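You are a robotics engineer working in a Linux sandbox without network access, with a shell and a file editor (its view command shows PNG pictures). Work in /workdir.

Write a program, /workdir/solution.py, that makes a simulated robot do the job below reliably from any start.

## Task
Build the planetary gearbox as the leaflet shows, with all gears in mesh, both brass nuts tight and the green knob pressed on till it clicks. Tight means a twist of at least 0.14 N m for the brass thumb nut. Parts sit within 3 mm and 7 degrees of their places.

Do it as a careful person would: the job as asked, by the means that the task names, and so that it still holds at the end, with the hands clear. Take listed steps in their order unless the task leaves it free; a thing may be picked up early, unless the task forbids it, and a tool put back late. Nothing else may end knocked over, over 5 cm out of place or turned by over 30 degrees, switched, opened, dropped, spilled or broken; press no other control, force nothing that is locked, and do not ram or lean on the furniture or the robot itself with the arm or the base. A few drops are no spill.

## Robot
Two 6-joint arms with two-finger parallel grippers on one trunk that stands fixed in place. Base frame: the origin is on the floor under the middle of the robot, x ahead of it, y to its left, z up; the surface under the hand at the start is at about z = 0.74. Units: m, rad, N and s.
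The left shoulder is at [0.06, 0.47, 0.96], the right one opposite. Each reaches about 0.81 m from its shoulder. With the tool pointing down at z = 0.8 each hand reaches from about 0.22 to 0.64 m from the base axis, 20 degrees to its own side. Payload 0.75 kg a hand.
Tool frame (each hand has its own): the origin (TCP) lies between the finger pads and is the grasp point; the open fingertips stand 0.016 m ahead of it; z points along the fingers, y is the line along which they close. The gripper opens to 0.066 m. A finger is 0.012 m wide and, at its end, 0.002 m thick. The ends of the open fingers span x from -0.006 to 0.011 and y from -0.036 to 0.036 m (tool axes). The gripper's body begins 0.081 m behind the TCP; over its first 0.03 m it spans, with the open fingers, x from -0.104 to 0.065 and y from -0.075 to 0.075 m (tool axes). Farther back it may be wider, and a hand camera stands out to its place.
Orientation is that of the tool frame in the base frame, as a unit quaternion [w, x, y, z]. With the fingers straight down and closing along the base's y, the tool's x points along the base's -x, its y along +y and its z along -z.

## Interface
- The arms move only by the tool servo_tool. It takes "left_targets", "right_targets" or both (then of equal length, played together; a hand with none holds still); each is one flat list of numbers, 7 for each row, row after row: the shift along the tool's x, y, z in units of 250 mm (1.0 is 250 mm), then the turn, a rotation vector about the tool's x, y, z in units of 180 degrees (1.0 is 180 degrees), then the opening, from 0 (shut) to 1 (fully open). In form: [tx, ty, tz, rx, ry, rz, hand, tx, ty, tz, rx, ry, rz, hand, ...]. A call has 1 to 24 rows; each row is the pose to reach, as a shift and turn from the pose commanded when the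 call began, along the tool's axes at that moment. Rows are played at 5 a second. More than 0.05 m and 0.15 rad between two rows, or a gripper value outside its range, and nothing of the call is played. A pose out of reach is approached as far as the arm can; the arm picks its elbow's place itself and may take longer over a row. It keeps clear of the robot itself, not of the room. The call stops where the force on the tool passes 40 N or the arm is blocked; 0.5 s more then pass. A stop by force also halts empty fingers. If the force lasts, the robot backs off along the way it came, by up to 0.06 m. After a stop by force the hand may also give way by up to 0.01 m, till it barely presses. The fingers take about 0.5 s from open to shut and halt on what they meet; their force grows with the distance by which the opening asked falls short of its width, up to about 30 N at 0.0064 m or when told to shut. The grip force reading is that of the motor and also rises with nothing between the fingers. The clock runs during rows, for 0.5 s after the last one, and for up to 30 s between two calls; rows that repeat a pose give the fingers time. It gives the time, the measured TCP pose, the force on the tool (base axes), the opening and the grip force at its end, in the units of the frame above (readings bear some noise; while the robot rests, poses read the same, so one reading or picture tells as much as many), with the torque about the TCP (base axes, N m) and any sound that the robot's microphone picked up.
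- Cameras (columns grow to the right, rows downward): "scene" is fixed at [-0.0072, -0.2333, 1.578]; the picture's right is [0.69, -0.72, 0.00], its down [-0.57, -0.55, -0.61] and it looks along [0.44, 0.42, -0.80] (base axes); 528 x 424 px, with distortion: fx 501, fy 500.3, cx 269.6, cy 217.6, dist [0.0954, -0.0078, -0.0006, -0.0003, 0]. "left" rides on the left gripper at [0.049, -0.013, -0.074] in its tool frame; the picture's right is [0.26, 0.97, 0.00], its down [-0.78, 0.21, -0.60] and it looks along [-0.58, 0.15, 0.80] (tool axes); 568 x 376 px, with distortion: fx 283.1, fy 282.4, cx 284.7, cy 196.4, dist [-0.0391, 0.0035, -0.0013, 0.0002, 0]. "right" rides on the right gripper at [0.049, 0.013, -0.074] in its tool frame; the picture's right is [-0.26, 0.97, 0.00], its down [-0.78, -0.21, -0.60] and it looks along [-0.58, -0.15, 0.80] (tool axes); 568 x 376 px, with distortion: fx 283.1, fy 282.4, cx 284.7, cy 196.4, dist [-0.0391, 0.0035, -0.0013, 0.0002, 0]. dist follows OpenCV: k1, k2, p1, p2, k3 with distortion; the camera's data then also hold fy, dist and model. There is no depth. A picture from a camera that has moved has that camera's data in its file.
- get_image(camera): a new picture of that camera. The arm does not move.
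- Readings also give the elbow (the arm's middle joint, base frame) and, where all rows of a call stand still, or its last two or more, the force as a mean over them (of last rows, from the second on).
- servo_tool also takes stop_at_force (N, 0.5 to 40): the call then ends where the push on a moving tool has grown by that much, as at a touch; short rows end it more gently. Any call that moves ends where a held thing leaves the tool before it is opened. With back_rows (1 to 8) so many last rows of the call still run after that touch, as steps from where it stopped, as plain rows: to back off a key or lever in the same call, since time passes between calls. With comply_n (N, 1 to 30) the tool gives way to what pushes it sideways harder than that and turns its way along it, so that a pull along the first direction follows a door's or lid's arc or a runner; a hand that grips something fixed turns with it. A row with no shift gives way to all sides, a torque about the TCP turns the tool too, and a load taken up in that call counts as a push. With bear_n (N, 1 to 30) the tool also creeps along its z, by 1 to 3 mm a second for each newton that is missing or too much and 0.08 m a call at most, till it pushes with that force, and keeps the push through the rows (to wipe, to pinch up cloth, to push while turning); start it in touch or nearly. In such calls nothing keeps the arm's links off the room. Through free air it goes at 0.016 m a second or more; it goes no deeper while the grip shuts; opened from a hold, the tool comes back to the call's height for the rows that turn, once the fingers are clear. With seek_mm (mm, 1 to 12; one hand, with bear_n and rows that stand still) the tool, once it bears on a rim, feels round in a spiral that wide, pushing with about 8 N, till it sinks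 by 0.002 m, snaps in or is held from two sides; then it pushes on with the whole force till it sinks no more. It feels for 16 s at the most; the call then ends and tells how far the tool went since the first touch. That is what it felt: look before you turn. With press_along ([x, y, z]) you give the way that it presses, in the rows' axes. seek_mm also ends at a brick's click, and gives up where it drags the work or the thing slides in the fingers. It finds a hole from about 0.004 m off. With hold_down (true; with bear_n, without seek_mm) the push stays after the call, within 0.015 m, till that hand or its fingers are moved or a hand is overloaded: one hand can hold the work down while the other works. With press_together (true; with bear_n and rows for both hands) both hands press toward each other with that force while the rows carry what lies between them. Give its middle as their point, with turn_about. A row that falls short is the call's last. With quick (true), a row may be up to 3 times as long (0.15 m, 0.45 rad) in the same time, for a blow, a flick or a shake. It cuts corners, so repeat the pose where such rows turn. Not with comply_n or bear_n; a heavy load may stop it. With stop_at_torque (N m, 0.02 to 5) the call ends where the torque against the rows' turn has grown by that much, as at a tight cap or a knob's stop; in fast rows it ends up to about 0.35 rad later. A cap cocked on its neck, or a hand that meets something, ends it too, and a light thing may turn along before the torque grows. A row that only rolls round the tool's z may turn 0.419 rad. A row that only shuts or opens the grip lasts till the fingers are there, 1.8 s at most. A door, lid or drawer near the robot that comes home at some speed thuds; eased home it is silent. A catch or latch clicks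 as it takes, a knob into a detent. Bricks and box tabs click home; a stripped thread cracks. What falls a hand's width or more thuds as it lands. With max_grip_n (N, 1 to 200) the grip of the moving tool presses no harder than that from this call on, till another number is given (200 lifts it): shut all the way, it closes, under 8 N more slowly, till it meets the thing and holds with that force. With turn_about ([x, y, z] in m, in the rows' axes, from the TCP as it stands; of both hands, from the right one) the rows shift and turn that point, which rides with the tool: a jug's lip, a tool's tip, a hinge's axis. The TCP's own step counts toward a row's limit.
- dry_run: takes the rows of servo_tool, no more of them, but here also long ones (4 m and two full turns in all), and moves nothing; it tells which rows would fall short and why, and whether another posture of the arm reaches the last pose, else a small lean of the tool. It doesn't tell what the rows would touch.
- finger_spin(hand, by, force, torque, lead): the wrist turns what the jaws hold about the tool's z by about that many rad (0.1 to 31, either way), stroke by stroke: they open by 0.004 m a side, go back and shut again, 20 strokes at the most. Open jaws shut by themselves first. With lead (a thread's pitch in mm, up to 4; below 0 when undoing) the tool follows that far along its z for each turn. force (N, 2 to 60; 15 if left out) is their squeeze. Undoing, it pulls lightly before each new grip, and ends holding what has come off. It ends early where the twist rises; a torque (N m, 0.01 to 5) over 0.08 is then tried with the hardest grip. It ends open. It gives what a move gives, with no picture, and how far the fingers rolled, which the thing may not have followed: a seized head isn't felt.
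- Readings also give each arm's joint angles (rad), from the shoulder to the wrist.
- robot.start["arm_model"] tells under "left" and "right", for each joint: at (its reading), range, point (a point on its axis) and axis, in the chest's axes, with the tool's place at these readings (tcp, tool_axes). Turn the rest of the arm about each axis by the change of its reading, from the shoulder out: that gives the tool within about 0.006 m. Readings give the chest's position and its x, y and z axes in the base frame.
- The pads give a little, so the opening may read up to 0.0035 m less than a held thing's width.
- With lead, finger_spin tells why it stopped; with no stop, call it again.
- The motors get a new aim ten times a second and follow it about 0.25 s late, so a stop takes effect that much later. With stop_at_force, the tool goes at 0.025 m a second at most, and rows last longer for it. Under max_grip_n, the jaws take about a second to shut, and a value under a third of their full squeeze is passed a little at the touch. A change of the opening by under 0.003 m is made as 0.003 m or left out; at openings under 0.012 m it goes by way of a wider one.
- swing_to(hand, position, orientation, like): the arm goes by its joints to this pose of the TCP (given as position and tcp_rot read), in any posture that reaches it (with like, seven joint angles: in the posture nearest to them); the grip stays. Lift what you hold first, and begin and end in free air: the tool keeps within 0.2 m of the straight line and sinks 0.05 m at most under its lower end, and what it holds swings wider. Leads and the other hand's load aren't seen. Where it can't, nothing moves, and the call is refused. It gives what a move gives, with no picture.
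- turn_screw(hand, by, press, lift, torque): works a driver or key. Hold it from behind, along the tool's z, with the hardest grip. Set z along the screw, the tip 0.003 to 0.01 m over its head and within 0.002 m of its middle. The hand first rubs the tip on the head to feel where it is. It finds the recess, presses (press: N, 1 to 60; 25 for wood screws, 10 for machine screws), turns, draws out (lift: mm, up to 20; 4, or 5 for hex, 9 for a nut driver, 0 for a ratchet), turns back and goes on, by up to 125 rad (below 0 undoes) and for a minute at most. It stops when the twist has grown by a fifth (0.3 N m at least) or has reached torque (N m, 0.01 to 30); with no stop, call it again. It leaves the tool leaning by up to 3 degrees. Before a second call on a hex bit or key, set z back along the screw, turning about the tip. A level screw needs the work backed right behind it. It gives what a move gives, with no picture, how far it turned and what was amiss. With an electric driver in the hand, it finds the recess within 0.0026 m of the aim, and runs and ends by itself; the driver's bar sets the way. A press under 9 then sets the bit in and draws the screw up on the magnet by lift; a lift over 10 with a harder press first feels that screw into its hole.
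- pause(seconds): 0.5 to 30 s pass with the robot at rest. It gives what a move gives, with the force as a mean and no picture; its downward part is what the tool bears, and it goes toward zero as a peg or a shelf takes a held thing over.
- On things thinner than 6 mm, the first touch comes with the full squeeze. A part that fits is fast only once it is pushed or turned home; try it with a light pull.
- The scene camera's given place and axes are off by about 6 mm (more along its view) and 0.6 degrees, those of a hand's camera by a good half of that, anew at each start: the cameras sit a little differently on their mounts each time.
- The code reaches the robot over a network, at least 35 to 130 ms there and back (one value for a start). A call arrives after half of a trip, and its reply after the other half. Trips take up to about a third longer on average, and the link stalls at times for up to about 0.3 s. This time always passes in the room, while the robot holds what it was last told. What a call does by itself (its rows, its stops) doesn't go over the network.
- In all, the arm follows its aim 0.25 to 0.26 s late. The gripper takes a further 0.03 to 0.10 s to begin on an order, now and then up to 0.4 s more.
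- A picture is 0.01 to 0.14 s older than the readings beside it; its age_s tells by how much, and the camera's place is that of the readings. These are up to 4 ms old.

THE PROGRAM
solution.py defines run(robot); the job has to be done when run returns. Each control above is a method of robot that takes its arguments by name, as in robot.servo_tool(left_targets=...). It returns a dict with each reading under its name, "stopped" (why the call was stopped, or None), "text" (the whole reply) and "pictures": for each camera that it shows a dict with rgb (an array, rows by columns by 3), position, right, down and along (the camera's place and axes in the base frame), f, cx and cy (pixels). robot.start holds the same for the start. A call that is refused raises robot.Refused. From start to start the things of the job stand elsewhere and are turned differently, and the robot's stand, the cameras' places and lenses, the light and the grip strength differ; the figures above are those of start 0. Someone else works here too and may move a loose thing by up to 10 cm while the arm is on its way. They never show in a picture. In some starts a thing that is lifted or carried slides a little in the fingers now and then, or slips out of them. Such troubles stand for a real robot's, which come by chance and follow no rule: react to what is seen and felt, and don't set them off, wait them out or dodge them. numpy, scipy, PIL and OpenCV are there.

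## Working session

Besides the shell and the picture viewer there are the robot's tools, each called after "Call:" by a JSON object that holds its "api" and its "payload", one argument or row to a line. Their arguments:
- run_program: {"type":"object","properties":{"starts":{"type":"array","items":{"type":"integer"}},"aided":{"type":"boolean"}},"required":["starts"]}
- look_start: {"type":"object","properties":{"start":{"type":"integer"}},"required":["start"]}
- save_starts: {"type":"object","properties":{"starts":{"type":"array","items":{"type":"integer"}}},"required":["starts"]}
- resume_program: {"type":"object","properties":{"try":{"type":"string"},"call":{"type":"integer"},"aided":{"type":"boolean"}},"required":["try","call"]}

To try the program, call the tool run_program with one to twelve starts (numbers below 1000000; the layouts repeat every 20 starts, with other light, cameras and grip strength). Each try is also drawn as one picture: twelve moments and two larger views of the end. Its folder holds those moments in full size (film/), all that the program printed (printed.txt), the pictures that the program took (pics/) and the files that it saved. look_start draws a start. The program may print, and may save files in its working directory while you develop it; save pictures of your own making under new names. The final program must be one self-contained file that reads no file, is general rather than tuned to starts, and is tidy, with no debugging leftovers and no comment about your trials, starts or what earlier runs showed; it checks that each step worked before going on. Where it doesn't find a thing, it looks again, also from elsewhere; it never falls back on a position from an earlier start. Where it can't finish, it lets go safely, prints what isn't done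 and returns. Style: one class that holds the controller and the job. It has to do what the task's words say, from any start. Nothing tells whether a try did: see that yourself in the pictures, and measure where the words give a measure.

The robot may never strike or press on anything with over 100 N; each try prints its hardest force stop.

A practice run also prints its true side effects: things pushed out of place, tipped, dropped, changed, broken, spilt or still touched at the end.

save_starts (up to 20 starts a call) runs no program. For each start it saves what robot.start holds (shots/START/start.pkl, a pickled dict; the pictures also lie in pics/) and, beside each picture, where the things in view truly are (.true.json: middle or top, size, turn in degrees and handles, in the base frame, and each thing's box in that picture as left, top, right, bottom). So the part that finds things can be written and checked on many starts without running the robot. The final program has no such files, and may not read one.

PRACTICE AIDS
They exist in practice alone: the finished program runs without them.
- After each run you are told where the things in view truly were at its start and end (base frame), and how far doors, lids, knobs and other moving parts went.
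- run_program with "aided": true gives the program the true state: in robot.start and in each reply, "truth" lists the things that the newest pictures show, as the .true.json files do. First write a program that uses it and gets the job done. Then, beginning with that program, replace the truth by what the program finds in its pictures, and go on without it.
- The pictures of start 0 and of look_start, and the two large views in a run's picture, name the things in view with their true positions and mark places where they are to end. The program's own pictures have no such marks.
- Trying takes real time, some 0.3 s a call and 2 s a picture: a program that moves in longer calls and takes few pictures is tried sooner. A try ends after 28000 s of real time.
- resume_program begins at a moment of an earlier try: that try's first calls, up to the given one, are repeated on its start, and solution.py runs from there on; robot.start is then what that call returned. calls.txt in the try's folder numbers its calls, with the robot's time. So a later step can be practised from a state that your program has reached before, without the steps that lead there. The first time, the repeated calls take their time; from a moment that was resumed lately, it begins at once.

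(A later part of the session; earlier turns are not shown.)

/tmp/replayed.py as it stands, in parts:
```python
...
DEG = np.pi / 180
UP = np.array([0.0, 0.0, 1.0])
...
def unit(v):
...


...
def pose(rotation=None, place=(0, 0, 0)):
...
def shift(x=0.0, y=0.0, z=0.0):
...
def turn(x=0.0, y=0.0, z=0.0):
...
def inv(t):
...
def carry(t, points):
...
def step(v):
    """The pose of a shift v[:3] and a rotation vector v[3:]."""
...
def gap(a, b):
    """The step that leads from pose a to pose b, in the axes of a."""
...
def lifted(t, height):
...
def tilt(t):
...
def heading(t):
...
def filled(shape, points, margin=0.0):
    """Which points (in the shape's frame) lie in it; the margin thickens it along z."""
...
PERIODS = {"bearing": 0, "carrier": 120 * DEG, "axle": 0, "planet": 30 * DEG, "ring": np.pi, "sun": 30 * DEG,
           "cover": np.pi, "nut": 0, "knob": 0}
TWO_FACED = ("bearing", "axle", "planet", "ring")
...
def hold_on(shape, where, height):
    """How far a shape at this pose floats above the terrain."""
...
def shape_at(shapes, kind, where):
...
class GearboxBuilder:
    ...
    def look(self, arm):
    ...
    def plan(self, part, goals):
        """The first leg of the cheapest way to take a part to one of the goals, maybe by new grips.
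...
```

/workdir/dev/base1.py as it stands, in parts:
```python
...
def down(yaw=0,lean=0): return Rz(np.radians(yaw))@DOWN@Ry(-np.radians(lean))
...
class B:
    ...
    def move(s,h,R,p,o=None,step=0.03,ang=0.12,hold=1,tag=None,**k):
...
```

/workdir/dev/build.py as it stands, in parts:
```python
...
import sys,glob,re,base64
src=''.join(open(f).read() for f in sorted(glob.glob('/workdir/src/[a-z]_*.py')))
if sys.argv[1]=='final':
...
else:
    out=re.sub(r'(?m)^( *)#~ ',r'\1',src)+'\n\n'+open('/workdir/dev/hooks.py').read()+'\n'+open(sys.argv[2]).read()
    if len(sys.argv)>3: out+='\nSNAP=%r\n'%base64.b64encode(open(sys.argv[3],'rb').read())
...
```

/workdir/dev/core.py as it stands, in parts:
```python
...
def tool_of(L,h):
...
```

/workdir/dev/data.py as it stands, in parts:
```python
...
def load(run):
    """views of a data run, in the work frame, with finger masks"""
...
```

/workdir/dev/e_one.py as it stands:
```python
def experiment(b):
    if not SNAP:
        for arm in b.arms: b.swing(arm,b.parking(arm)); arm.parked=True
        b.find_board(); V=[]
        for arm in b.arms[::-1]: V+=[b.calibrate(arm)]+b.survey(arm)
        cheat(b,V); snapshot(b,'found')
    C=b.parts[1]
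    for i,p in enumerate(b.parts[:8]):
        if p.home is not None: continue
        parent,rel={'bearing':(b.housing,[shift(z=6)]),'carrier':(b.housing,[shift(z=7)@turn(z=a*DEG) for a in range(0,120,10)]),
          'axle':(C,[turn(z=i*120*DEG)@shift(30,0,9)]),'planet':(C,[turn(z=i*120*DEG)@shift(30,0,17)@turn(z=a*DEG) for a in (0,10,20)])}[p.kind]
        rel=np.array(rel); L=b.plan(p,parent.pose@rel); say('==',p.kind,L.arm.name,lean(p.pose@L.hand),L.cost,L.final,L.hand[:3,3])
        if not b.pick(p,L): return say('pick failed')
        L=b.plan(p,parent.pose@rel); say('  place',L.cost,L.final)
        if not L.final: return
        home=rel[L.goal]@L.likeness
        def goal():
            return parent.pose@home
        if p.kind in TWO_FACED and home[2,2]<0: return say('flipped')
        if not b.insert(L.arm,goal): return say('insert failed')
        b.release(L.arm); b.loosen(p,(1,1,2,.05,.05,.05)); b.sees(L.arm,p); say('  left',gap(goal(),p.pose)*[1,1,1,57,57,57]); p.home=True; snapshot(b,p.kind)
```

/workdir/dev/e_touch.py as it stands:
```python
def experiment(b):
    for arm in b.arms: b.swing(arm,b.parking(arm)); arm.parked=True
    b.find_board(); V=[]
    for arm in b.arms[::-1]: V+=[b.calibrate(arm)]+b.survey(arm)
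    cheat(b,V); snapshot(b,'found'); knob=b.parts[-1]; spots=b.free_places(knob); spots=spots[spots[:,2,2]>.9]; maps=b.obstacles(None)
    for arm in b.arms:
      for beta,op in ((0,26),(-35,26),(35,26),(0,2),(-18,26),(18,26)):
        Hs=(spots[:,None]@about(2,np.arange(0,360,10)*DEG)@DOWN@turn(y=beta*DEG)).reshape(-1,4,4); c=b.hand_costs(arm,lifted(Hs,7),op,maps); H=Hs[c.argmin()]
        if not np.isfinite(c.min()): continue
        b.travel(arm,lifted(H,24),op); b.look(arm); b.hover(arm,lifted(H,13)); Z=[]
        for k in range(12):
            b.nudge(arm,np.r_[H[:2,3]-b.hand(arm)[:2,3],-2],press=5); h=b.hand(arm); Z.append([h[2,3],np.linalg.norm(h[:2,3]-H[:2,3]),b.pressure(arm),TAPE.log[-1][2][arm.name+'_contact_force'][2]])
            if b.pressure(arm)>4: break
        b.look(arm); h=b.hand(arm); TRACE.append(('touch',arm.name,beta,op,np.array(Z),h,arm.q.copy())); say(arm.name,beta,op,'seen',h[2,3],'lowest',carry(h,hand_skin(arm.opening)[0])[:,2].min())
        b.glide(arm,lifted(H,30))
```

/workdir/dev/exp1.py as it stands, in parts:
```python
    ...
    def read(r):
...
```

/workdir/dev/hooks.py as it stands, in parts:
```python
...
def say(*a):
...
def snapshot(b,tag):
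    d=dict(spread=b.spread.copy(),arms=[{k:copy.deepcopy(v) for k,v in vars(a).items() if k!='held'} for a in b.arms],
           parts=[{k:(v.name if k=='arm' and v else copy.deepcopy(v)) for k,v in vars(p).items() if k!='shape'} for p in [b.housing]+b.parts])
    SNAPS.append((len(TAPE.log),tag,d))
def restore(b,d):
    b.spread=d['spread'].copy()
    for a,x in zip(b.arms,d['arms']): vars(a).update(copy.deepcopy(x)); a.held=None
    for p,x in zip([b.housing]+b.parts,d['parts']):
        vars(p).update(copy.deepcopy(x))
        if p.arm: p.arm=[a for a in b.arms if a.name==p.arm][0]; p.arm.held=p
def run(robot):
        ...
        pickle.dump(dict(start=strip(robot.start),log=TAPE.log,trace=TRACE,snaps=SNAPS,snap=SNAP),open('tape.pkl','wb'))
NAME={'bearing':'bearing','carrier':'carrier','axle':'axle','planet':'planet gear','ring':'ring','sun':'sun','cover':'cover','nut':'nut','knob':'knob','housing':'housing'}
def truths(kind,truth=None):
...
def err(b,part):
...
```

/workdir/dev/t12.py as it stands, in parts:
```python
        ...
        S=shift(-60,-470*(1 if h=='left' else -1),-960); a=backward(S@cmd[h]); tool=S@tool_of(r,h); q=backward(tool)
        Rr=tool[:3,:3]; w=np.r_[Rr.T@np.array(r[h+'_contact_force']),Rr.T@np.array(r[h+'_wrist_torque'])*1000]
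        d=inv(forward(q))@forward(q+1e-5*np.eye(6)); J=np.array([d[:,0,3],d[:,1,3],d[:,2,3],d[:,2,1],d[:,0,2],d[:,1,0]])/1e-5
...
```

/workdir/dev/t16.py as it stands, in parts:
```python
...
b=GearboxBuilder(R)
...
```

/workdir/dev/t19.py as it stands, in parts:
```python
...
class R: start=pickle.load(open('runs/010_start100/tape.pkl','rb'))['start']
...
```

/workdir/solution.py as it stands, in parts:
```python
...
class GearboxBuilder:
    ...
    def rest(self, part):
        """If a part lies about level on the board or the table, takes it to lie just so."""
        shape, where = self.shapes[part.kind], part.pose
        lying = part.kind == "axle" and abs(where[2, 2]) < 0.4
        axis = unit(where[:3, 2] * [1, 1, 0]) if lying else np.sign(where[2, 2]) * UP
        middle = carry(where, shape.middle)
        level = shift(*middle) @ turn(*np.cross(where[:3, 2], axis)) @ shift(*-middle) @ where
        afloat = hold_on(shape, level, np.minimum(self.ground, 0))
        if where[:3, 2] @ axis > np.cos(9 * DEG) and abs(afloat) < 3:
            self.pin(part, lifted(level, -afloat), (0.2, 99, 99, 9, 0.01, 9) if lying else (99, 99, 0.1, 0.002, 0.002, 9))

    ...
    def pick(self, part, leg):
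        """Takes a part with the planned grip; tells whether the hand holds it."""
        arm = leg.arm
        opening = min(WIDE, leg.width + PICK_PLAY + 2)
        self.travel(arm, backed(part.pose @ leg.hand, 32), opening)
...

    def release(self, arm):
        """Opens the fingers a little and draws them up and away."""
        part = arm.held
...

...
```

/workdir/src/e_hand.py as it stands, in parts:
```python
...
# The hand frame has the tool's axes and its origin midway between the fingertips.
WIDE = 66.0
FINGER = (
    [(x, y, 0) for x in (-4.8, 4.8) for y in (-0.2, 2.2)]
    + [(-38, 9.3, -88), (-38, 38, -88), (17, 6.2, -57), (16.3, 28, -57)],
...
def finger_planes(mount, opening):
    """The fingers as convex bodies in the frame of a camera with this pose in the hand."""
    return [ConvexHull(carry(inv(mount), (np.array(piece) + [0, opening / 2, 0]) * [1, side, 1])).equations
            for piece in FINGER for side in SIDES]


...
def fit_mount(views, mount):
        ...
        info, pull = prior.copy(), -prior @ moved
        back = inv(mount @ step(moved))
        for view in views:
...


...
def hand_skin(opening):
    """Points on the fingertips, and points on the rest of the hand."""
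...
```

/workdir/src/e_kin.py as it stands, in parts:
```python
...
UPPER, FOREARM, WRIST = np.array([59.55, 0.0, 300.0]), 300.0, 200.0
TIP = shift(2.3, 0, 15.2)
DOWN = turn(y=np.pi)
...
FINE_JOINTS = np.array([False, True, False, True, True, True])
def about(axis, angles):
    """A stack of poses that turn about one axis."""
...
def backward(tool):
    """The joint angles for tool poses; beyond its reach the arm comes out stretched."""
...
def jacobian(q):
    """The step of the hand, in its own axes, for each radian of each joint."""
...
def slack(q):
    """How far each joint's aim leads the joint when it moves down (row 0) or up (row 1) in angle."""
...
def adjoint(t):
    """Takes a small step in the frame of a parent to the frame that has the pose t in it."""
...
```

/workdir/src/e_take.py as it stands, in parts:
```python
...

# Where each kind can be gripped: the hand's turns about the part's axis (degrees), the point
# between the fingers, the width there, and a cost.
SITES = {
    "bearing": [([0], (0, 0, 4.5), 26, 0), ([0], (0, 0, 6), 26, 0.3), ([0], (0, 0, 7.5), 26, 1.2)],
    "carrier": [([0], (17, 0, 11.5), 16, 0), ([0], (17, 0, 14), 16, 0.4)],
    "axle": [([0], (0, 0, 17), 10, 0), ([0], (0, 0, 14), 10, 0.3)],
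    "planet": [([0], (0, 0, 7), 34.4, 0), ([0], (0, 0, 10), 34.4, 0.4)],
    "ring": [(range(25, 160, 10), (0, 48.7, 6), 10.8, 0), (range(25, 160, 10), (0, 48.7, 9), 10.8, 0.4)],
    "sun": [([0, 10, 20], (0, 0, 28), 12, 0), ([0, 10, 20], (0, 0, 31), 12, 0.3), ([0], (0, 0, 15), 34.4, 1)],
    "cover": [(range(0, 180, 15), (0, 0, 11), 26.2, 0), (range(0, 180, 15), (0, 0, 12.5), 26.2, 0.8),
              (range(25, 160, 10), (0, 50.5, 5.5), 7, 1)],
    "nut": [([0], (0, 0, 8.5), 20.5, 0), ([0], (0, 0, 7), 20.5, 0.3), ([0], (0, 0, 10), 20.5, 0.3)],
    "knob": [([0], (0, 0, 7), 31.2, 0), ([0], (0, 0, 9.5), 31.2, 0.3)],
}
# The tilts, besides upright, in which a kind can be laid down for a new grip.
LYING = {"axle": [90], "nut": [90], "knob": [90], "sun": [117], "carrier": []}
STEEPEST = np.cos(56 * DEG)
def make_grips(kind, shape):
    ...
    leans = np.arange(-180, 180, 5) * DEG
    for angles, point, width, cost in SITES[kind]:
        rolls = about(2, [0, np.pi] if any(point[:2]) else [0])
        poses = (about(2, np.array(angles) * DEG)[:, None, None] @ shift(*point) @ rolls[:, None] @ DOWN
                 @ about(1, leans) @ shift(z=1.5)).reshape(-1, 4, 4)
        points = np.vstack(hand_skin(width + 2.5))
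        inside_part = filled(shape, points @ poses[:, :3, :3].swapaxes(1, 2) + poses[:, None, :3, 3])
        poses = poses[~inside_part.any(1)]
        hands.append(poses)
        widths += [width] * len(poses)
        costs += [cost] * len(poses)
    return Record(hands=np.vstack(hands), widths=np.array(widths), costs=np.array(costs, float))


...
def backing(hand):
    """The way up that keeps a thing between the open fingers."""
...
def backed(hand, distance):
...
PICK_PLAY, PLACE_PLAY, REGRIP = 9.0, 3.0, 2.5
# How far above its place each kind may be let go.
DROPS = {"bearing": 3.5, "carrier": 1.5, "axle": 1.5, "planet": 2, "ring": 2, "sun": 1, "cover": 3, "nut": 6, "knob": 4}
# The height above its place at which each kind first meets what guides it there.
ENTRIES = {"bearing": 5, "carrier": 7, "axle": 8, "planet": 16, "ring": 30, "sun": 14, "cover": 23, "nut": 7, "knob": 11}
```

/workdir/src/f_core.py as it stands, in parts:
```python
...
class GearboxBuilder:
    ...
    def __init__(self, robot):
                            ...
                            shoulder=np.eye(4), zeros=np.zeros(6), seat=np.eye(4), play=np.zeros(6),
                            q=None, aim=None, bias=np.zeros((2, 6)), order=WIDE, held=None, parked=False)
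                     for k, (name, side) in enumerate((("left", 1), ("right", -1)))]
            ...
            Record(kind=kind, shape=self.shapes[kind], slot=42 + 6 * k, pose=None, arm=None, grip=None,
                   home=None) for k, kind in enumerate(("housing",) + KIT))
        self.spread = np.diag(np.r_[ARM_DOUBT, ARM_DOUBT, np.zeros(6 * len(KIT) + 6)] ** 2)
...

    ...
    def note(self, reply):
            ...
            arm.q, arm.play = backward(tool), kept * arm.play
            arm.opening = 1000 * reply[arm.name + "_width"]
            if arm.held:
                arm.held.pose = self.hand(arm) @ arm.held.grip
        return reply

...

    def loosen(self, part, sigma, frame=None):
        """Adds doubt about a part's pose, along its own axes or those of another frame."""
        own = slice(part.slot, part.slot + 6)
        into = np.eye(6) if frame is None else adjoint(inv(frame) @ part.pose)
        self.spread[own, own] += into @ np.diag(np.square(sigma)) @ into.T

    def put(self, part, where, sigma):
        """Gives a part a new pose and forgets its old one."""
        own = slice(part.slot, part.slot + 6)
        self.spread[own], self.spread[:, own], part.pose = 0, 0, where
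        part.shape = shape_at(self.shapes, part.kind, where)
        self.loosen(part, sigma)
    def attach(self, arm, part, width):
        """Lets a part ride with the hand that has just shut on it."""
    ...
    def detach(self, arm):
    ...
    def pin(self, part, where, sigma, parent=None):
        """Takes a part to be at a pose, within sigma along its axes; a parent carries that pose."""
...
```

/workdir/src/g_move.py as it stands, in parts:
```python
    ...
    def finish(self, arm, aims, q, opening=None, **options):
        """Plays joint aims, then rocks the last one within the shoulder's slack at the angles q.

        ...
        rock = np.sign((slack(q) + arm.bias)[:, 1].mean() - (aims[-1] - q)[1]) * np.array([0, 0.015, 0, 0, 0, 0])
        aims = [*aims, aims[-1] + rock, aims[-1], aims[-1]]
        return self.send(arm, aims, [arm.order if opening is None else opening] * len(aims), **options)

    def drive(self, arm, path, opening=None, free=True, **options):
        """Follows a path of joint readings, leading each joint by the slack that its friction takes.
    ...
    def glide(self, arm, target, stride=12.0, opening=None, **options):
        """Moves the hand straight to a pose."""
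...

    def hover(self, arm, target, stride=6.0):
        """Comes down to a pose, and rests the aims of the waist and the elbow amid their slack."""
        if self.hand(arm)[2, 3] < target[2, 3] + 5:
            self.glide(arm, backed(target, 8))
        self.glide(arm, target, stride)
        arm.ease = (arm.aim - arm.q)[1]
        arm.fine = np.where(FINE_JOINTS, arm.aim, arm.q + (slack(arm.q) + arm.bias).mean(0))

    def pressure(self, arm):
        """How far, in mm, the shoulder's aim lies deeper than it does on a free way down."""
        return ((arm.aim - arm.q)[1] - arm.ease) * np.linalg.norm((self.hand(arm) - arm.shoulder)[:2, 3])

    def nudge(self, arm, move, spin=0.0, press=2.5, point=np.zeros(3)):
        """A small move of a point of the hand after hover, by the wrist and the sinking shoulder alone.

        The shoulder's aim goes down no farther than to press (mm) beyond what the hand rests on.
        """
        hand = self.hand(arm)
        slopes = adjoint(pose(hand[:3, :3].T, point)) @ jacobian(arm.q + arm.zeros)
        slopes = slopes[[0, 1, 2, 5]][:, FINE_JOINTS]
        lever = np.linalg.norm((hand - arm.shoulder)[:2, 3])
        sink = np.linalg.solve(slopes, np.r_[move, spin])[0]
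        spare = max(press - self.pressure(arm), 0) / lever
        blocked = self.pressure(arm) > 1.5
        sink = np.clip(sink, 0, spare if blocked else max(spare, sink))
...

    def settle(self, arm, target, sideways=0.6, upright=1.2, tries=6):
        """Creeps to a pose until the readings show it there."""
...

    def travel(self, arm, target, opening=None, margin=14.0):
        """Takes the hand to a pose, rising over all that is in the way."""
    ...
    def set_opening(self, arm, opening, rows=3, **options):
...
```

```bash
cd /workdir; cat > dev/t21.py <<'EOF'
from core import *
for run in ('018_start102','018_start105'):
    P=pickle.load(open(f'runs/{run}/tape.pkl','rb')); T=[t for t in P['trace'] if t[0]=='touch']; L=P['log']
    idx=[int(l[1:l.index(']')]) for l in open(f'runs/{run}/said.txt') if 'lowest' in l]
    for t,i in list(zip(T,idx))[(0 if '102' in run else 6):(9 if '102' in run else 9)]:
        h=t[1]; n=len(t[4]); out=[]
        for l in L[i-2-n:i-1]:
            r=l[2]; tool=tool_of(r,h); tool[:3,3]-=[60,470 if h=='left' else -470,960]; q=backward(tool); R=tool[:3,:3]
            Jt=adjoint(inv(TIP))@jacobian(q); tau=Jt.T@np.r_[R.T@r[h+'_contact_force']/1000,R.T@r[h+'_wrist_torque']]
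            out.append([-tau[1]/np.hypot(*tool[:2,3])*1000,r[h+'_contact_force'][2]])
        out=np.array(out); np.set_printoptions(precision=1); print(h[0],t[2],'z',t[4][:,0],'side',t[4][:,1],'\n    tau',out[:,0],'Fz',out[:,1])
EOF
python dev/t21.py; grep -v "lowest\|calib" runs/018_start105/said.txt | cut -c1-70 | head -16
```

```text
l 0 z [11.4  8.7  7.4  3.7  2.3  2.3  2.2  2.2  2.3] side [1.1 1.  0.7 1.5 0.5 1.6 1.2 1.2 1.2] 
    tau [-2.3  2.8  2.7  2.3 -2.2  2.1  2.3  3.1 10.7  9.3] Fz [ 3.5  4.4  3.6  4.8  3.3  5.2  5.   6.7 11.8 10.4]
l -35 z [8.8 5.7 5.2 5.  5.  5.1] side [0.9 1.  2.1 1.6 1.3 0.5] 
    tau [-0.9  3.5  2.1  4.4  4.3  6.7  8.8] Fz [4.  4.1 5.3 4.8 5.9 6.6 8.3]
l 35 z [11.3  7.9  6.7  5.5  5.4  5.4  5.5] side [0.2 1.1 0.5 0.5 0.4 0.4 0.5] 
    tau [ 2.   5.2  1.5  4.1  2.5  9.6 10.7 13.8] Fz [ 5.5  5.   4.8  4.9  7.   8.8 11.3 12.7]
l 0 z [10.1  8.7  7.2  5.   2.   2.   2.   2. ] side [0.9 0.3 0.9 2.6 0.2 0.3 0.3 0.3] 
    tau [4.4 5.8 4.4 6.2 3.1 1.2 3.  5.  7.4] Fz [4.1 5.3 5.1 4.8 4.3 4.  6.5 8.1 8.3]
l -18 z [10.6  7.6  7.3  3.9  3.8  3.8] side [0.8 0.8 1.3 2.2 0.6 0.6] 
    tau [3.3 3.2 2.5 6.4 2.8 7.7 5.9] Fz [3.2 3.3 3.6 5.5 4.4 8.9 9.8]
l 18 z [12.7 10.4  7.5  6.2  4.1  4.   4.   3.9] side [0.7 0.4 0.6 0.8 0.4 0.3 0.2 0.2] 
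    tau [-1.8  2.2  3.6  1.3  3.9  2.1  2.9  5.  13.8] Fz [ 4.4  3.4  5.3  4.2  4.2  2.5  8.4 11.4 14.2]
r 0 z [10.2  9.2  5.7  5.1  2.9  1.   1.   1.1] side [0.1 0.6 0.3 0.8 0.8 0.4 1.1 1. ] 
    tau [ 6.  -1.7 -0.4 -1.2  1.7  3.4 -1.9  5.7  9.1] Fz [ 4.6  2.7  3.2  3.1  3.5  4.6  6.   8.4 10.1]
r -35 z [9.6 9.2 7.  4.8 4.7 4.9] side [1.  0.8 0.3 1.2 0.6 0.6] 
    tau [0.1 4.1 5.7 5.3 5.3 6.  4. ] Fz [3.7 4.4 3.8 5.8 6.5 9.2 9.1]
r 35 z [10.7  8.   5.   5.1  5.   5.   5. ] side [1.  0.9 1.1 0.6 0.4 0.2 0.2] 
    tau [ 5.9  4.9  5.9  0.6  4.5  5.3  5.1 12.3] Fz [ 4.1  4.8  5.   6.8  8.9 10.8 15.4 15.4]
r 0 z [7.1 6.5 3.8 2.2 1.3 1.3 1.3] side [1.6 0.9 0.6 0.5 0.7 1.  0.6] 
    tau [ 6.7  6.7  1.3 -3.4 -3.8  6.1 10.   3.6] Fz [ 4.7  3.8  4.2  3.5  4.1  6.4 10.2  7.7]
r -35 z [8.1 6.5 5.  4.6 4.3] side [1.1 0.4 0.5 0.6 0.4] 
    tau [-0.7  3.3  4.2  4.6  6.   3.7] Fz [4.3 4.9 4.1 5.2 7.7 8.7]
r 35 z [10.2  7.9  4.6  4.6  4.6  4.6  4.7] side [0.8 0.7 0.7 1.1 1.2 1.2 1.1] 
    tau [ 1.4  1.3 -0.8 -2.4  1.   5.3  4.6  6.8] Fz [5.4 4.4 4.9 5.  5.4 7.2 8.2 6. ]
[3] board [540.1   71.46 752.  ] -0.00 734.11 [0.37, 0.5]
[53] ring 0.05 [ 20. 288.  -3.] 0.00
[53] cover 0.66 [  87.  -204.    -0.5] 0.00
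[53] carrier 0.50 [-55.94 309.04   0.36] 0.00
[53] sun 0.57 [-118.1  -305.25    0.71] 0.00
[53] planet 0.56 [-62.14 122.74   0.02] 0.00
[53] planet 0.67 [ -35.13 -175.61    0.54] 0.00
[53] planet 0.63 [ -35.13 -230.13    0.77] 0.00
[53] knob 0.69 [-106.52 -242.52    0.75] 0.01
[53] nut 0.64 [-169.13  -36.77    0.79] 180.00
[53] nut 0.57 [ -98.36 -185.74    0.27] 0.01
[53] bearing 0.59 [ 19.48 288.46  -0.41] 0.00
[53] axle 0.21 [ -2.35 241.2    6.79] 1.11
[53] axle 0.55 [-50.1  174.09   0.4 ] 0.00
[53] axle 0.35 [-134.59   67.86   -1.69] 0.01
```

```bash
cd /workdir; sed -i "s/'ring':'ring',/'ring':'ring gear',/" dev/*.py; rm dev/poses.pkl; python - <<'EOF'
import re
def sub(f,a,b,n=1):
    p='/workdir/src/'+f; s=open(p).read(); assert a in s,(f,a); open(p,'w').write(s.replace(a,b))
sub('e_kin.py','TIP = shift(2.3, 0, 15.2)','TIP = shift(2.3, 0, 16.7)')
sub('e_hand.py','''WIDE = 66.0
''','''WIDE = 66.0
PADS = shift(z=1.5)  # the fingers touch things this much beyond where they are seen to end
''')
sub('e_hand.py','carry(inv(mount), (np.array(piece)','carry(inv(PADS @ mount), (np.array(piece)')
sub('e_hand.py','back = inv(mount @ step(moved))','back = inv(PADS @ mount @ step(moved))')
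p='/workdir/src/e_take.py'; s=open(p).read()
a=s.index('# Where each kind can be gripped'); b=s.index('# The tilts, besides')
s=s[:a]+'''# Where each kind can be gripped: the hand's turns about the part's axis (degrees), the point
# between the fingers, the width there, and how far the tips may go beyond that point, at a cost.
DEEP = ((2.5, 0), (0, 0.4))
SITES = {
    "bearing": [([0], (0, 0, 6.5), 26, ((2.5, 0), (1.5, 0.3), (0.6, 0.9)))],
    "carrier": [([0], (17, 0, 12), 16, DEEP)],
    "axle": [([0], (0, 0, 17), 10, DEEP), ([0], (0, 0, 14), 10, ((0, 0.6),))],
    "planet": [([0], (0, 0, 8), 34.4, DEEP)],
    "ring": [(range(25, 160, 10), (0, 48.7, 7), 10.8, DEEP)],
    "sun": [([0, 10, 20], (0, 0, 30), 12, DEEP), ([0], (0, 0, 15), 34.4, ((2, 1.2),))],
    "cover": [(range(0, 180, 15), (0, 0, 11), 26.2, ((3.5, 0), (1.5, 0.3), (0.5, 0.8))),
              (range(25, 160, 10), (0, 50.5, 5), 7, ((1, 1.5),))],
    "nut": [([0], (0, 0, 8.5), 20.5, DEEP), ([0], (0, 0, 7), 20.5, ((0, 0.6),))],
    "knob": [([0], (0, 0, 7.5), 31.2, DEEP)],
}
'''+s[b:]
s=s.replace('''    for angles, point, width, cost in SITES[kind]:
        rolls = about(2, [0, np.pi] if any(point[:2]) else [0])
        poses = (about(2, np.array(angles) * DEG)[:, None, None] @ shift(*point) @ rolls[:, None] @ DOWN
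                 @ about(1, leans) @ shift(z=1.5)).reshape(-1, 4, 4)
        points = np.vstack(hand_skin(width + 2.5))
        inside_part = filled(shape, points @ poses[:, :3, :3].swapaxes(1, 2) + poses[:, None, :3, 3])
        poses = poses[~inside_part.any(1)]
        hands.append(poses)
        widths += [width] * len(poses)
        costs += [cost] * len(poses)
''','''    for angles, point, width, depths in SITES[kind]:
        rolls = about(2, [0, np.pi] if any(point[:2]) else [0])
        turns = (about(2, np.array(angles) * DEG)[:, None, None] @ shift(*point) @ rolls[:, None] @ DOWN
                 @ about(1, leans)).reshape(-1, 4, 4)
        points = np.vstack(hand_skin(width + 2.5))
        for depth, cost in depths:
            poses = turns @ shift(z=depth)
            poses = poses[~filled(shape, points @ poses[:, :3, :3].swapaxes(1, 2) + poses[:, None, :3, 3]).any(1)]
            hands.append(poses)
            widths += [width] * len(poses)
            costs += [cost] * len(poses)
''')
s=s.replace('"bearing": 3.5,','"bearing": 4,')
open(p,'w').write(s)
p='/workdir/src/g_move.py'; s=open(p).read()
a=s.index('    def hover('); b=s.index('    def settle(')
s=s[:a]+'''    def hover(self, arm, target, stride=6.0):
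        """Comes down to a pose, and rests the aims of the waist and the elbow amid their slack."""
        if self.hand(arm)[2, 3] < target[2, 3] + 5:
            self.glide(arm, backed(target, 8))
        self.glide(arm, target, stride)
        arm.drag += 0.5 * np.clip(arm.force - arm.drag, -2, 2)
        arm.fine = np.where(FINE_JOINTS, arm.aim, arm.q + (slack(arm.q) + arm.bias).mean(0))

    def pressure(self, arm):
        """How hard the hand presses down: the force beyond the joints' drag on a free way down."""
        return arm.force - arm.drag

    def nudge(self, arm, move, spin=0.0, point=np.zeros(3)):
        """After hover, moves a point of the hand a little, by the wrist and the sinking shoulder alone."""
        hand = self.hand(arm)
        slopes = adjoint(pose(hand[:3, :3].T, point)) @ jacobian(arm.q + arm.zeros)
        slopes = slopes[[0, 1, 5, 2]][:, FINE_JOINTS]
        aside, free = np.r_[move[:2], spin], self.pressure(arm) < 2
        sink = max(0.0, np.linalg.solve(slopes, np.r_[aside, move[2]])[0] if free else move[2] / slopes[3, 0])
        change = np.r_[0, sink, 0, np.linalg.solve(slopes[:3, 1:], aside - slopes[:3, 0] * sink * free)]
        start, arm.fine, count = arm.fine, arm.fine + change, int(abs(move[2]) / 2.6) + 1
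        return self.finish(arm, [start + change * (k + 1) / count for k in range(count)], arm.q + change)

'''+s[b:]
s=s.replace("aims = [*aims, aims[-1] + rock, aims[-1], aims[-1]]","aims = [*aims, aims[-1] + rock] + [aims[-1]] * 3")
open(p,'w').write(s)
sub('f_core.py','''            arm.opening = 1000 * reply[arm.name + "_width"]
''','''            arm.opening = 1000 * reply[arm.name + "_width"]
            arm.force = (reply.get(arm.name + "_mean force") or reply[arm.name + "_contact_force"])[2]
''')
sub('f_core.py','order=WIDE, held=None','order=WIDE, drag=4.3, held=None')
sub('f_core.py','''    def loosen(self, part, sigma, frame=None):
        """Adds doubt about a part's pose, along its own axes or those of another frame."""
        own = slice(part.slot, part.slot + 6)
        into = np.eye(6) if frame is None else adjoint(inv(frame) @ part.pose)
        self.spread[own, own] += into @ np.diag(np.square(sigma)) @ into.T
''','''    def loosen(self, part, sigma, frame=None):
        """Adds doubt about the pose of a part and all that it bears, along its axes or a frame's."""
        into = np.zeros((len(self.spread), 6))
        for other in self.parts + [self.housing]:
            bearer = other
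            while bearer and bearer is not part:
                bearer = bearer.parent
            if bearer:
                into[other.slot:other.slot + 6] = adjoint(inv(part.pose if frame is None else frame) @ other.pose)
        self.spread += into * np.square(sigma) @ into.T
''')
sub('f_core.py','home=None) for','parent=None) for')
EOF
cat > src/j_hold.py <<'EOF'

    # ------------------------------------------------------------ taking and placing

    def rest(self, part):
        """If a part lies about level on the board or the table, takes it to lie just so."""
        shape, where = self.shapes[part.kind], part.pose
        lying = part.kind == "axle" and abs(where[2, 2]) < 0.4
        axis = unit(where[:3, 2] * [1, 1, 0]) if lying else np.sign(where[2, 2]) * UP
        middle = carry(where, shape.middle)
        level = shift(*middle) @ turn(*np.cross(where[:3, 2], axis)) @ shift(*-middle) @ where
        afloat = hold_on(shape, level, np.minimum(self.ground, 0))
        if where[:3, 2] @ axis > np.cos(9 * DEG) and abs(afloat) < 3:
            self.pin(part, lifted(level, -afloat), (0.2, 99, 99, 9, 0.01, 9) if lying else (99, 99, 0.1, 0.002, 0.002, 9))

    def sees(self, arm, part, least=0.3):
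        score, count = self.look(arm).scores.get(id(part), (0, 0))
        #~ say("  sees", part.kind, score, count, err(self, part))
        return score > least

    def jostle(self, amount=1.0):
        """Allows for the play of the housing in its brackets and of the parts that turn in it."""
        self.loosen(self.housing, amount * np.array([0.25, 0.25, 0, 0, 0, 0.003]))
        for part in self.parts:
            if part.parent and part.kind in ("carrier", "planet", "sun"):
                self.loosen(part, amount * np.array([0.05, 0.05, 0, 0, 0, 0.02 if part.kind == "carrier" else 0.05]))

    def shut(self, arm, **options):
        return self.set_opening(arm, 0, 2, **options)

    def reach_down(self, arm, target, low=1.2):
        """Brings the open hand down to the pose that target() gives, or till it touches."""
        for _ in range(4):
            self.hover(arm, backed(target(), 7), 4)
            for _ in range(10):
                way, goal = backing(target()), target()
                height = self.hand(arm)[2, 3] - goal[2, 3]
                sink = min(max(height, 0), 3.0)
                off = goal[:3, 3] + way * (height - sink) / way[2] - self.hand(arm)[:3, 3]
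                #~ say("   reach", off[:2], height, self.pressure(arm))
                if self.pressure(arm) > 3 or height < 0.7 and np.hypot(*off[:2]) < 1.3:
                    break
                self.nudge(arm, np.r_[0.7 * off[:2], -sink])
            if height > -low:
                break
        return height

    def pick(self, part, leg):
        """Takes a part with the planned grip; tells whether the hand holds it."""
        arm = leg.arm
        self.travel(arm, backed(part.pose @ leg.hand, 32), min(WIDE, leg.width + PICK_PLAY + 1))
        self.loosen(part, (0.5, 0.5, 0.02, 0, 0, 0.02))
        if not self.sees(arm, part):
            return False
        self.glide(arm, backed(part.pose @ leg.hand, 16))
        if not self.sees(arm, part):
            return False
        self.reach_down(arm, lambda: part.pose @ leg.hand)
        self.sees(arm, part)
        #~ say("  at", gap(part.pose @ leg.hand, self.hand(arm)) * [1, 1, 1, 57, 57, 57])
        self.shut(arm)
        #~ say("  shut", arm.opening, leg.width, gap(part.pose @ leg.hand, self.hand(arm)) * [1, 1, 1, 57, 57, 57])
        self.attach(arm, part, leg.width)
        self.loosen(part, (0.5, 1.5, 0.5, 0.05, 0.05, 0.05), self.hand(arm))
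        self.glide(arm, backed(self.hand(arm), 25), 5)
        held = self.sees(arm, part)
        #~ say("  grip", arm.opening, gap(leg.hand, inv(part.grip)) * [1, 1, 1, 57, 57, 57])
        return held

    def release(self, arm):
        """Opens the fingers a little and draws them up and away."""
        part = arm.held
        self.drive(arm, [arm.q], free=False)
        self.set_opening(arm, min(WIDE, part.width + PLACE_PLAY + 1.5), 2)
        self.detach(arm)
        self.glide(arm, backed(self.hand(arm), 30), 5)

    def insert(self, arm, goal):
        """Lowers the held part into its place, steering by sight and sliding it about on the rim."""
        part = arm.held
        entry = ENTRIES[part.kind]

        def above(height):
            return lifted(goal(), height) @ inv(part.grip)

        self.travel(arm, above(entry + 16))
        self.sees(arm, part)
        for _ in range(4):
            self.hover(arm, above(entry + 7))
            stuck = 0
            for _ in range(40):
                pressure = self.pressure(arm)
                self.jostle(1 if part.pose[2, 3] - goal()[2, 3] < entry + 2 else 0.1)
                self.loosen(part, np.repeat([0.15, 0.012], 3))
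                self.sees(arm, part)
                off = goal()[:3, 3] - part.pose[:3, 3]
                height, spin = -off[2], heading(goal() @ inv(part.pose)) * bool(PERIODS[part.kind])
                stuck = stuck + 1 if pressure > 1.8 else 0
                #~ say("   in", off[:2], height, spin * 57, "tilt", tilt(inv(goal()) @ part.pose) * 57, "F", pressure, stuck)
                inside_guide = height < entry - 1.3
                if height < 0.6 or inside_guide and stuck >= 3 and height < DROPS[part.kind] + 0.5:
                    return True
                if stuck > 14:
                    break
                seek = 0.35 * np.sqrt(max(stuck - 2, 0)) * np.array([np.cos(1.9 * stuck), np.sin(1.9 * stuck)])
                wait = entry + 0.8 < height < entry + 3.5 and np.hypot(*off[:2]) > 1.0
                sink = 0 if wait or pressure > 3 else 1.2 if stuck else 2.5
                self.nudge(arm, np.r_[(0.9 if stuck else 0.65) * (off[:2] + seek), -sink], 0.6 * spin, part.grip[:3, 3])
        return False
EOF
python - <<'EOF'
p='/workdir/dev/hooks.py'; s=open(p).read()
s=s.replace("{k:(v.name if k=='arm' and v else copy.deepcopy(v))","{k:(v.name if k=='arm' and v else v.slot if k=='parent' and v else copy.deepcopy(v))")
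s=s.replace("        if p.arm: p.arm=","        if p.parent: p.parent=([b.housing]+b.parts)[(p.parent-42)//6]\n        if p.pose is not None: p.shape=shape_at(b.shapes,p.kind,p.pose)\n        if p.arm: p.arm=")
open(p,'w').write(s)
p='/workdir/dev/e_one.py'; s=open(p).read()
s=s.replace("p.home is not None","p.parent").replace("p.home=True;","b.pin(p,goal(),(.1,.1,.1,.005,.005,9),parent); p.parent=parent;").replace("        if p.kind in TWO_FACED and home[2,2]<0: return say('flipped')\n","")
s=s.replace("        if not L.final: return\n","        if not L.final: return\n        snapshot(b,'held')\n").replace("L=b.plan(p,parent.pose@rel); say('==',","L=b.plan(p,parent.pose@rel); say('==',")
open(p,'w').write(s)
EOF
python dev/t19.py 105 101 100 102 104; python dev/build.py dev dev/e_one.py
```

```text
init 0.5457570552825928 {'bearing': 216, 'carrier': 194, 'axle': 216, 'planet': 144, 'ring': 1924, 'sun': 296, 'cover': 1009, 'nut': 216, 'knob': 144} [568, 458]
== 105
bear3: l12 c0.3 | carr0: l15 c0.2 | axle1: l15 c0.2 | axle2: l13 c0.2 | axle3: l17 c0.2 | plan1: l14 c0.2 | plan1: r40 c1.3 | plan0: r40 c0.9 | ring23: l19 c0.7 | sun0: r40 c1.2 | cove0: r-40 c3.8 | nut179: l34>(9,264,t90) c6.2 l-35 c1.3 | nut4: l36 c1.2 | knob4: r36 c0.8 | 4 s
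== 101
bear1: l19>(-96,46,t0) c4.3 r35 c1.6 | carr0: l35 c1.5 | axle1: l-44 c4.1 | axle90: r-40 c2.1 | axle88: r-38 c2.0 | plan0: r40 c1.2 | plan1: r30 c0.4 | plan0: r-30 c1.3 | ring0: l35 c2.2 | sun1: r34 c0.4 | cove0: r-30 c1.4 | nut178: r33>(-77,-240,t90) c6.3 r-35 c1.3 | nut52: r-7 c1.1 | knob26: r9 c0.3 | 4 s
== 100
bear5: l10 c0.3 | carr16: l19 c0.3 | axle1: l14 c0.2 | axle2: l13 c0.2 | axle1: l16 c0.2 | plan21: l4 c0.3 | plan0: l15 c0.2 | plan1: l26 c0.3 | ring0: l15 c0.2 | sun29: r1>(-44,-160,t0) c3.0 l15 c0.2 | cove0: r35>(-17,-176,t0) c3.4 l20 c0.2 | nut2: l10 c0.2 | nut3: l17 c0.2 | knob4: l19 c0.2 | 8 s
== 102
bear3: l2 c0.3 | carr164: NONE | axle90: l-45 c2.6 | axle0: l15 c0.2 | axle1: l15 c0.2 | plan43: l-8 c0.5 | plan0: r35 c0.5 | plan0: r20 c0.2 | ring0: l15 c0.2 | sun115: NONE | cove0: r-20 c1.5 | nut2: r13 c0.2 | nut3: r38 c0.7 | knob5: r20 c0.2 | 6 s
== 104
bear1: l29 c1.6 | carr21: l9 c0.4 | axle1: l34 c0.7 | axle1: r19 c0.2 | axle1: l34 c1.3 | plan1: r30 c0.4 | plan2: r18 c0.2 | plan0: r15 c0.2 | ring0: l30 c0.5 | sun1: r19 c0.2 | cove0: r-20 c0.9 | nut5: r14 c0.2 | nut6: r37 c1.0 | knob43: r-3 c0.5 | 1 s
1666 lines
```

Call:
{"api": "run_program", "payload": {
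  "starts": [105,100],
  "aided": true
}}

```text
start 105: the program ran to its end; ended at 283 s after 246 calls; force stops 0; side effects: gear housing is still touched; gear bearing is still touched; picture: runs/019_start105/film.png
truly, at the start (base frame, m): black ball bearing middle [0.55, 0.358, 0.756], turned -19.0 degrees; teal planet carrier middle [0.473, 0.386, 0.76], turned 11.0 degrees; steel planet axle middle [0.529, 0.312, 0.764], turned -135.0 degrees; orange planet gear middle [0.468, 0.193, 0.759], turned 90.0 degrees; steel planet axle middle [0.48, 0.244, 0.764], turned 34.0 degrees; orange planet gear middle [0.495, -0.105, 0.759], turned -90.0 degrees; steel planet axle middle [0.395, 0.139, 0.752], turned -123.0 degrees; orange planet gear middle [0.495, -0.16, 0.759], turned -90.0 degrees; grey ring gear middle [0.632, 0.265, 0.759], turned 177.0 degrees; yellow sun gear middle [0.412, -0.235, 0.775], turned 13.0 degrees; white gearbox cover middle [0.617, -0.134, 0.758], turned 151.0 degrees; brass thumb nut middle [0.361, 0.033, 0.746], turned -164.0 degrees; brass thumb nut middle [0.432, -0.115, 0.758], turned -90.0 degrees; green drive knob middle [0.423, -0.172, 0.759], turned 173.0 degrees; black gearbox housing middle [0.53, 0.07, 0.779], turned -90.0 degrees; gearbox kit board middle [0.53, 0.07, 0.75], turned -90.0 degrees
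truly, at the end (base frame, m): black ball bearing middle [0.53, 0.07, 0.766], turned -149.0 degrees; teal planet carrier middle [0.473, 0.386, 0.76], turned 11.0 degrees; steel planet axle middle [0.529, 0.312, 0.764], turned -135.0 degrees; orange planet gear middle [0.468, 0.193, 0.759], turned 90.0 degrees; steel planet axle middle [0.48, 0.244, 0.764], turned 34.0 degrees; orange planet gear middle [0.495, -0.105, 0.759], turned -90.0 degrees; steel planet axle middle [0.395, 0.139, 0.752], turned -123.0 degrees; orange planet gear middle [0.495, -0.16, 0.759], turned -90.0 degrees; grey ring gear middle [0.632, 0.265, 0.759], turned 177.0 degrees; yellow sun gear middle [0.412, -0.235, 0.775], turned 13.0 degrees; white gearbox cover middle [0.617, -0.134, 0.758], turned 151.0 degrees; brass thumb nut middle [0.361, 0.033, 0.746], turned -164.0 degrees; brass thumb nut middle [0.432, -0.115, 0.758], turned -90.0 degrees; green drive knob middle [0.423, -0.172, 0.759], turned 173.0 degrees; black gearbox housing middle [0.53, 0.07, 0.779], turned -90.0 degrees; gearbox kit board middle [0.53, 0.07, 0.75], turned -90.0 degrees
calls 246 cpu 22

start 100: the program ran to its end; ended at 88 s after 54 calls; force stops 0; side effects: none; picture: runs/019_start100/film.png
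truly, at the start (base frame, m): black ball bearing middle [0.417, 0.338, 0.756], turned -141.0 degrees; teal planet carrier middle [0.385, 0.493, 0.753], turned -149.0 degrees; steel planet axle middle [0.465, 0.373, 0.764], turned -114.0 degrees; orange planet gear middle [0.333, 0.175, 0.753], turned 175.0 degrees; steel planet axle middle [0.354, 0.391, 0.764], turned 77.0 degrees; orange planet gear middle [0.445, -0.005, 0.759], turned -90.0 degrees; steel planet axle middle [0.489, 0.478, 0.764], turned -87.0 degrees; orange planet gear middle [0.445, -0.06, 0.759], turned -90.0 degrees; grey ring gear middle [0.542, 0.365, 0.759], turned -90.0 degrees; yellow sun gear middle [0.441, -0.171, 0.762], turned -170.0 degrees; white gearbox cover middle [0.565, -0.018, 0.758], turned -117.0 degrees; brass thumb nut middle [0.336, 0.219, 0.746], turned 175.0 degrees; brass thumb nut middle [0.352, -0.02, 0.758], turned -16.0 degrees; green drive knob middle [0.359, -0.086, 0.759], turned -1.0 degrees; black gearbox housing middle [0.48, 0.17, 0.779], turned -90.0 degrees; gearbox kit board middle [0.48, 0.17, 0.75], turned -90.0 degrees
truly, at the end (base frame, m): black ball bearing middle [0.469, 0.331, 0.756], turned -142.0 degrees; teal planet carrier middle [0.385, 0.493, 0.753], turned -149.0 degrees; steel planet axle middle [0.465, 0.373, 0.764], turned -115.0 degrees; orange planet gear middle [0.333, 0.175, 0.753], turned 175.0 degrees; steel planet axle middle [0.354, 0.391, 0.764], turned 77.0 degrees; orange planet gear middle [0.445, -0.005, 0.759], turned -90.0 degrees; orange planet gear middle [0.445, -0.06, 0.759], turned -90.0 degrees; grey ring gear middle [0.542, 0.365, 0.759], turned -90.0 degrees; yellow sun gear middle [0.441, -0.171, 0.762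], turned -170.0 degrees; white gearbox cover middle [0.565, -0.018, 0.758], turned -117.0 degrees; brass thumb nut middle [0.336, 0.219, 0.746], turned 175.0 degrees; brass thumb nut middle [0.352, -0.02, 0.758], turned -16.0 degrees; green drive knob middle [0.359, -0.086, 0.759], turned -1.0 degrees; black gearbox housing middle [0.48, 0.17, 0.779], turned -90.0 degrees; gearbox kit board middle [0.48, 0.17, 0.75], turned -90.0 degrees; leaflet middle [0.769, 0.218, 0.873], turned -89.0 degrees
calls 54 cpu 8
```

```bash
cd /workdir; tail -3 runs/019_start100/said.txt; sed -n '/==/,$p' runs/019_start105/said.txt | cut -c1-110 | head -64
```

```text
[52] == bearing left 10.00 0.23 True [-0.09  0.43  4.04]
[54]   sees bearing 0.01 306 err [-52.5   7.3   0. ] true [-11. 161.   4.] tilt 0/0
[54] pick failed
[53] == bearing left 15.00 0.27 True [0.19 0.62 4.09]
[55]   sees bearing 0.71 282 err [ 0.4 -0.1  0. ] true [ 20. 288.   4.] tilt 0/0
[57]   sees bearing 0.69 320 err [ 0.6 -0.1  0. ] true [ 20. 288.   4.] tilt 0/0
[58]    reach [ 1.6  -0.17] 5.29 -0.12
[59]    reach [-0.42  0.53] 3.10 -1.52
[60]    reach [0.07 0.39] 1.10 1.02
[61]    reach [0.12 0.33] -1.00 -0.32
[62]   sees bearing 0.65 356 err [ 0.5 -0.1  0.1] true [ 20. 288.   4.] tilt 0/0
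[62]   at [-0.39  0.15  0.9   0.    0.13 -0.03]
[63]   shut 24.80 26 [-0.54  0.15  0.97  0.    0.13 -0.03]
[65]   sees bearing 0.62 319 err [ 0.5 -0.1  0.7] true [ 21. 288.  29.] tilt 1/0
[65]   grip 24.80 [-0.56 -0.27  1.24  1.52  0.06  0.41]
[65]   place 1.08 True
[69]   sees bearing 0.60 298 err [ 0.5 -0.6 -0.1] true [ 0.  1. 29.] tilt 1/2
[71]   sees bearing 0.62 310 err [0.3 0.1 0.8] true [ 2. -1. 23.] tilt 1/1
[71]    in [-2.29  0.84] 13.80 -0.00 tilt 0.76 F -0.25 0
[73]   sees bearing 0.62 317 err [ 0.8 -0.4  1.3] true [ 1.  0. 20.] tilt 1/1
[73]    in [-1.83  0.31] 11.28 -0.00 tilt 1.37 F -0.51 0
[75]   sees bearing 0.64 313 err [ 0.2 -0.5  0.6] true [-1.  1. 19.] tilt 0/1
[75]    in [ 0.81 -0.57] 9.61 -0.00 tilt 0.26 F -0.33 0
[77]   sees bearing 0.65 317 err [-0.  -0.5  1.4] true [ 0.  0. 15.] tilt 1/1
[77]    in [0.04 0.46] 6.38 -0.00 tilt 0.75 F 0.31 0
[79]   sees bearing 0.63 317 err [ 0.  -0.2  1. ] true [ 1. -1. 15.] tilt 1/1
[79]    in [-1.08  1.17] 5.99 -0.00 tilt 1.38 F -0.07 0
[81]   sees bearing 0.63 317 err [ 0.8 -0.6  0.8] true [ 0.  0. 15.] tilt 2/1
[81]    in [-0.92  0.59] 5.79 -0.00 tilt 1.84 F 0.48 0
[83]   sees bearing 0.64 323 err [ 0.7 -0.6  2. ] true [ 0.  0. 14.] tilt 3/1
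[83]    in [-0.89  0.62] 6.04 -0.00 tilt 2.85 F 2.36 1
[85]   sees bearing 0.64 329 err [ 0.1 -0.2  2.2] true [ 0.  0. 14.] tilt 3/1
[85]    in [-0.33  0.15] 6.24 -0.00 tilt 3.22 F 1.12 0
[87]   sees bearing 0.66 323 err [ 0.1 -1.   1.1] true [ 1.  0. 15.] tilt 3/1
[87]    in [-1.35  0.93] 6.11 -0.00 tilt 2.73 F 2.94 1
[89]   sees bearing 0.63 324 err [ 0.6 -0.5  2.1] true [ 0.  0. 14.] tilt 3/1
[89]    in [-0.69  0.47] 6.14 -0.00 tilt 2.72 F 3.77 2
[91]   sees bearing 0.64 328 err [ 0.1 -0.5  2.2] true [ 0.  0. 14.] tilt 3/1
[91]    in [-0.33  0.38] 6.27 -0.00 tilt 3.02 F 3.07 3
[93]   sees bearing 0.66 325 err [ 0.1 -0.4  2.3] true [ 0.  0. 14.] tilt 3/1
[93]    in [-0.39  0.37] 6.36 -0.00 tilt 3.37 F 3.31 4
[95]   sees bearing 0.63 330 err [-0.  -0.7  2. ] true [-1.  1. 14.] tilt 1/1
[95]    in [ 0.86 -0.46] 6.02 -0.00 tilt 1.45 F 3.20 5
[97]   sees bearing 0.65 324 err [ 0.2 -0.8  1.6] true [-1.  1. 14.] tilt 1/1
[97]    in [ 0.76 -0.36] 5.68 -0.00 tilt 1.00 F 4.92 6
[99]   sees bearing 0.64 320 err [ 0.1 -0.4  1.8] true [ 0.  0. 14.] tilt 2/1
[99]    in [-0.24  0.29] 5.84 -0.00 tilt 1.82 F 2.87 7
[101]   sees bearing 0.65 328 err [ 0.2 -0.4  1.9] true [ 0.  0. 14.] tilt 2/1
[101]    in [-0.35  0.33] 5.91 -0.00 tilt 2.31 F 4.26 8
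[103]   sees bearing 0.63 324 err [ 0.8 -0.9  1.7] true [-1.  1. 14.] tilt 2/1
[103]    in [ 0.16 -0.21] 5.75 -0.00 tilt 1.78 F 4.90 9
[105]   sees bearing 0.64 321 err [ 0.7 -0.8  1.6] true [-1.  1. 14.] tilt 1/1
[105]    in [ 0.28 -0.29] 5.62 -0.00 tilt 1.39 F 4.09 10
[107]   sees bearing 0.63 322 err [-0.1 -0.1  1.6] true [ 0.  0. 14.] tilt 2/1
[107]    in [ 0.   -0.05] 5.69 -0.00 tilt 1.53 F 4.15 11
[109]   sees bearing 0.63 325 err [-0.1 -0.1  1.6] true [ 0.  0. 14.] tilt 2/1
[109]    in [-0.02 -0.06] 5.70 -0.00 tilt 1.72 F 4.93 12
[111]   sees bearing 0.63 325 err [-0.1 -0.3  1.7] true [ 0.  0. 14.] tilt 2/1
[111]    in [0.04 0.17] 5.73 -0.00 tilt 2.10 F 6.17 13
[113]   sees bearing 0.66 326 err [-0.1 -0.4  1.8] true [ 0.  0. 14.] tilt 2/1
[113]    in [0.02 0.3 ] 5.84 -0.00 tilt 2.39 F 4.07 14
[115]   sees bearing 0.62 322 err [ 0.  -0.3  1.9] true [ 0.  0. 14.] tilt 3/1
[115]    in [-0.07  0.25] 5.93 -0.00 tilt 2.81 F 6.35 15
[118]   sees bearing 0.63 321 err [-0.1 -0.4  1.3] true [-1.  1. 17.] tilt 2/4
[118]    in [ 1.26 -0.89] 8.36 -0.00 tilt 1.74 F -0.14 0
[120]   sees bearing 0.66 316 err [-0.2 -0.2  1.7] true [ 0.  0. 16.] tilt 2/4
[120]    in [ 0.35 -0.18] 7.76 -0.00 tilt 1.78 F -1.13 0
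```

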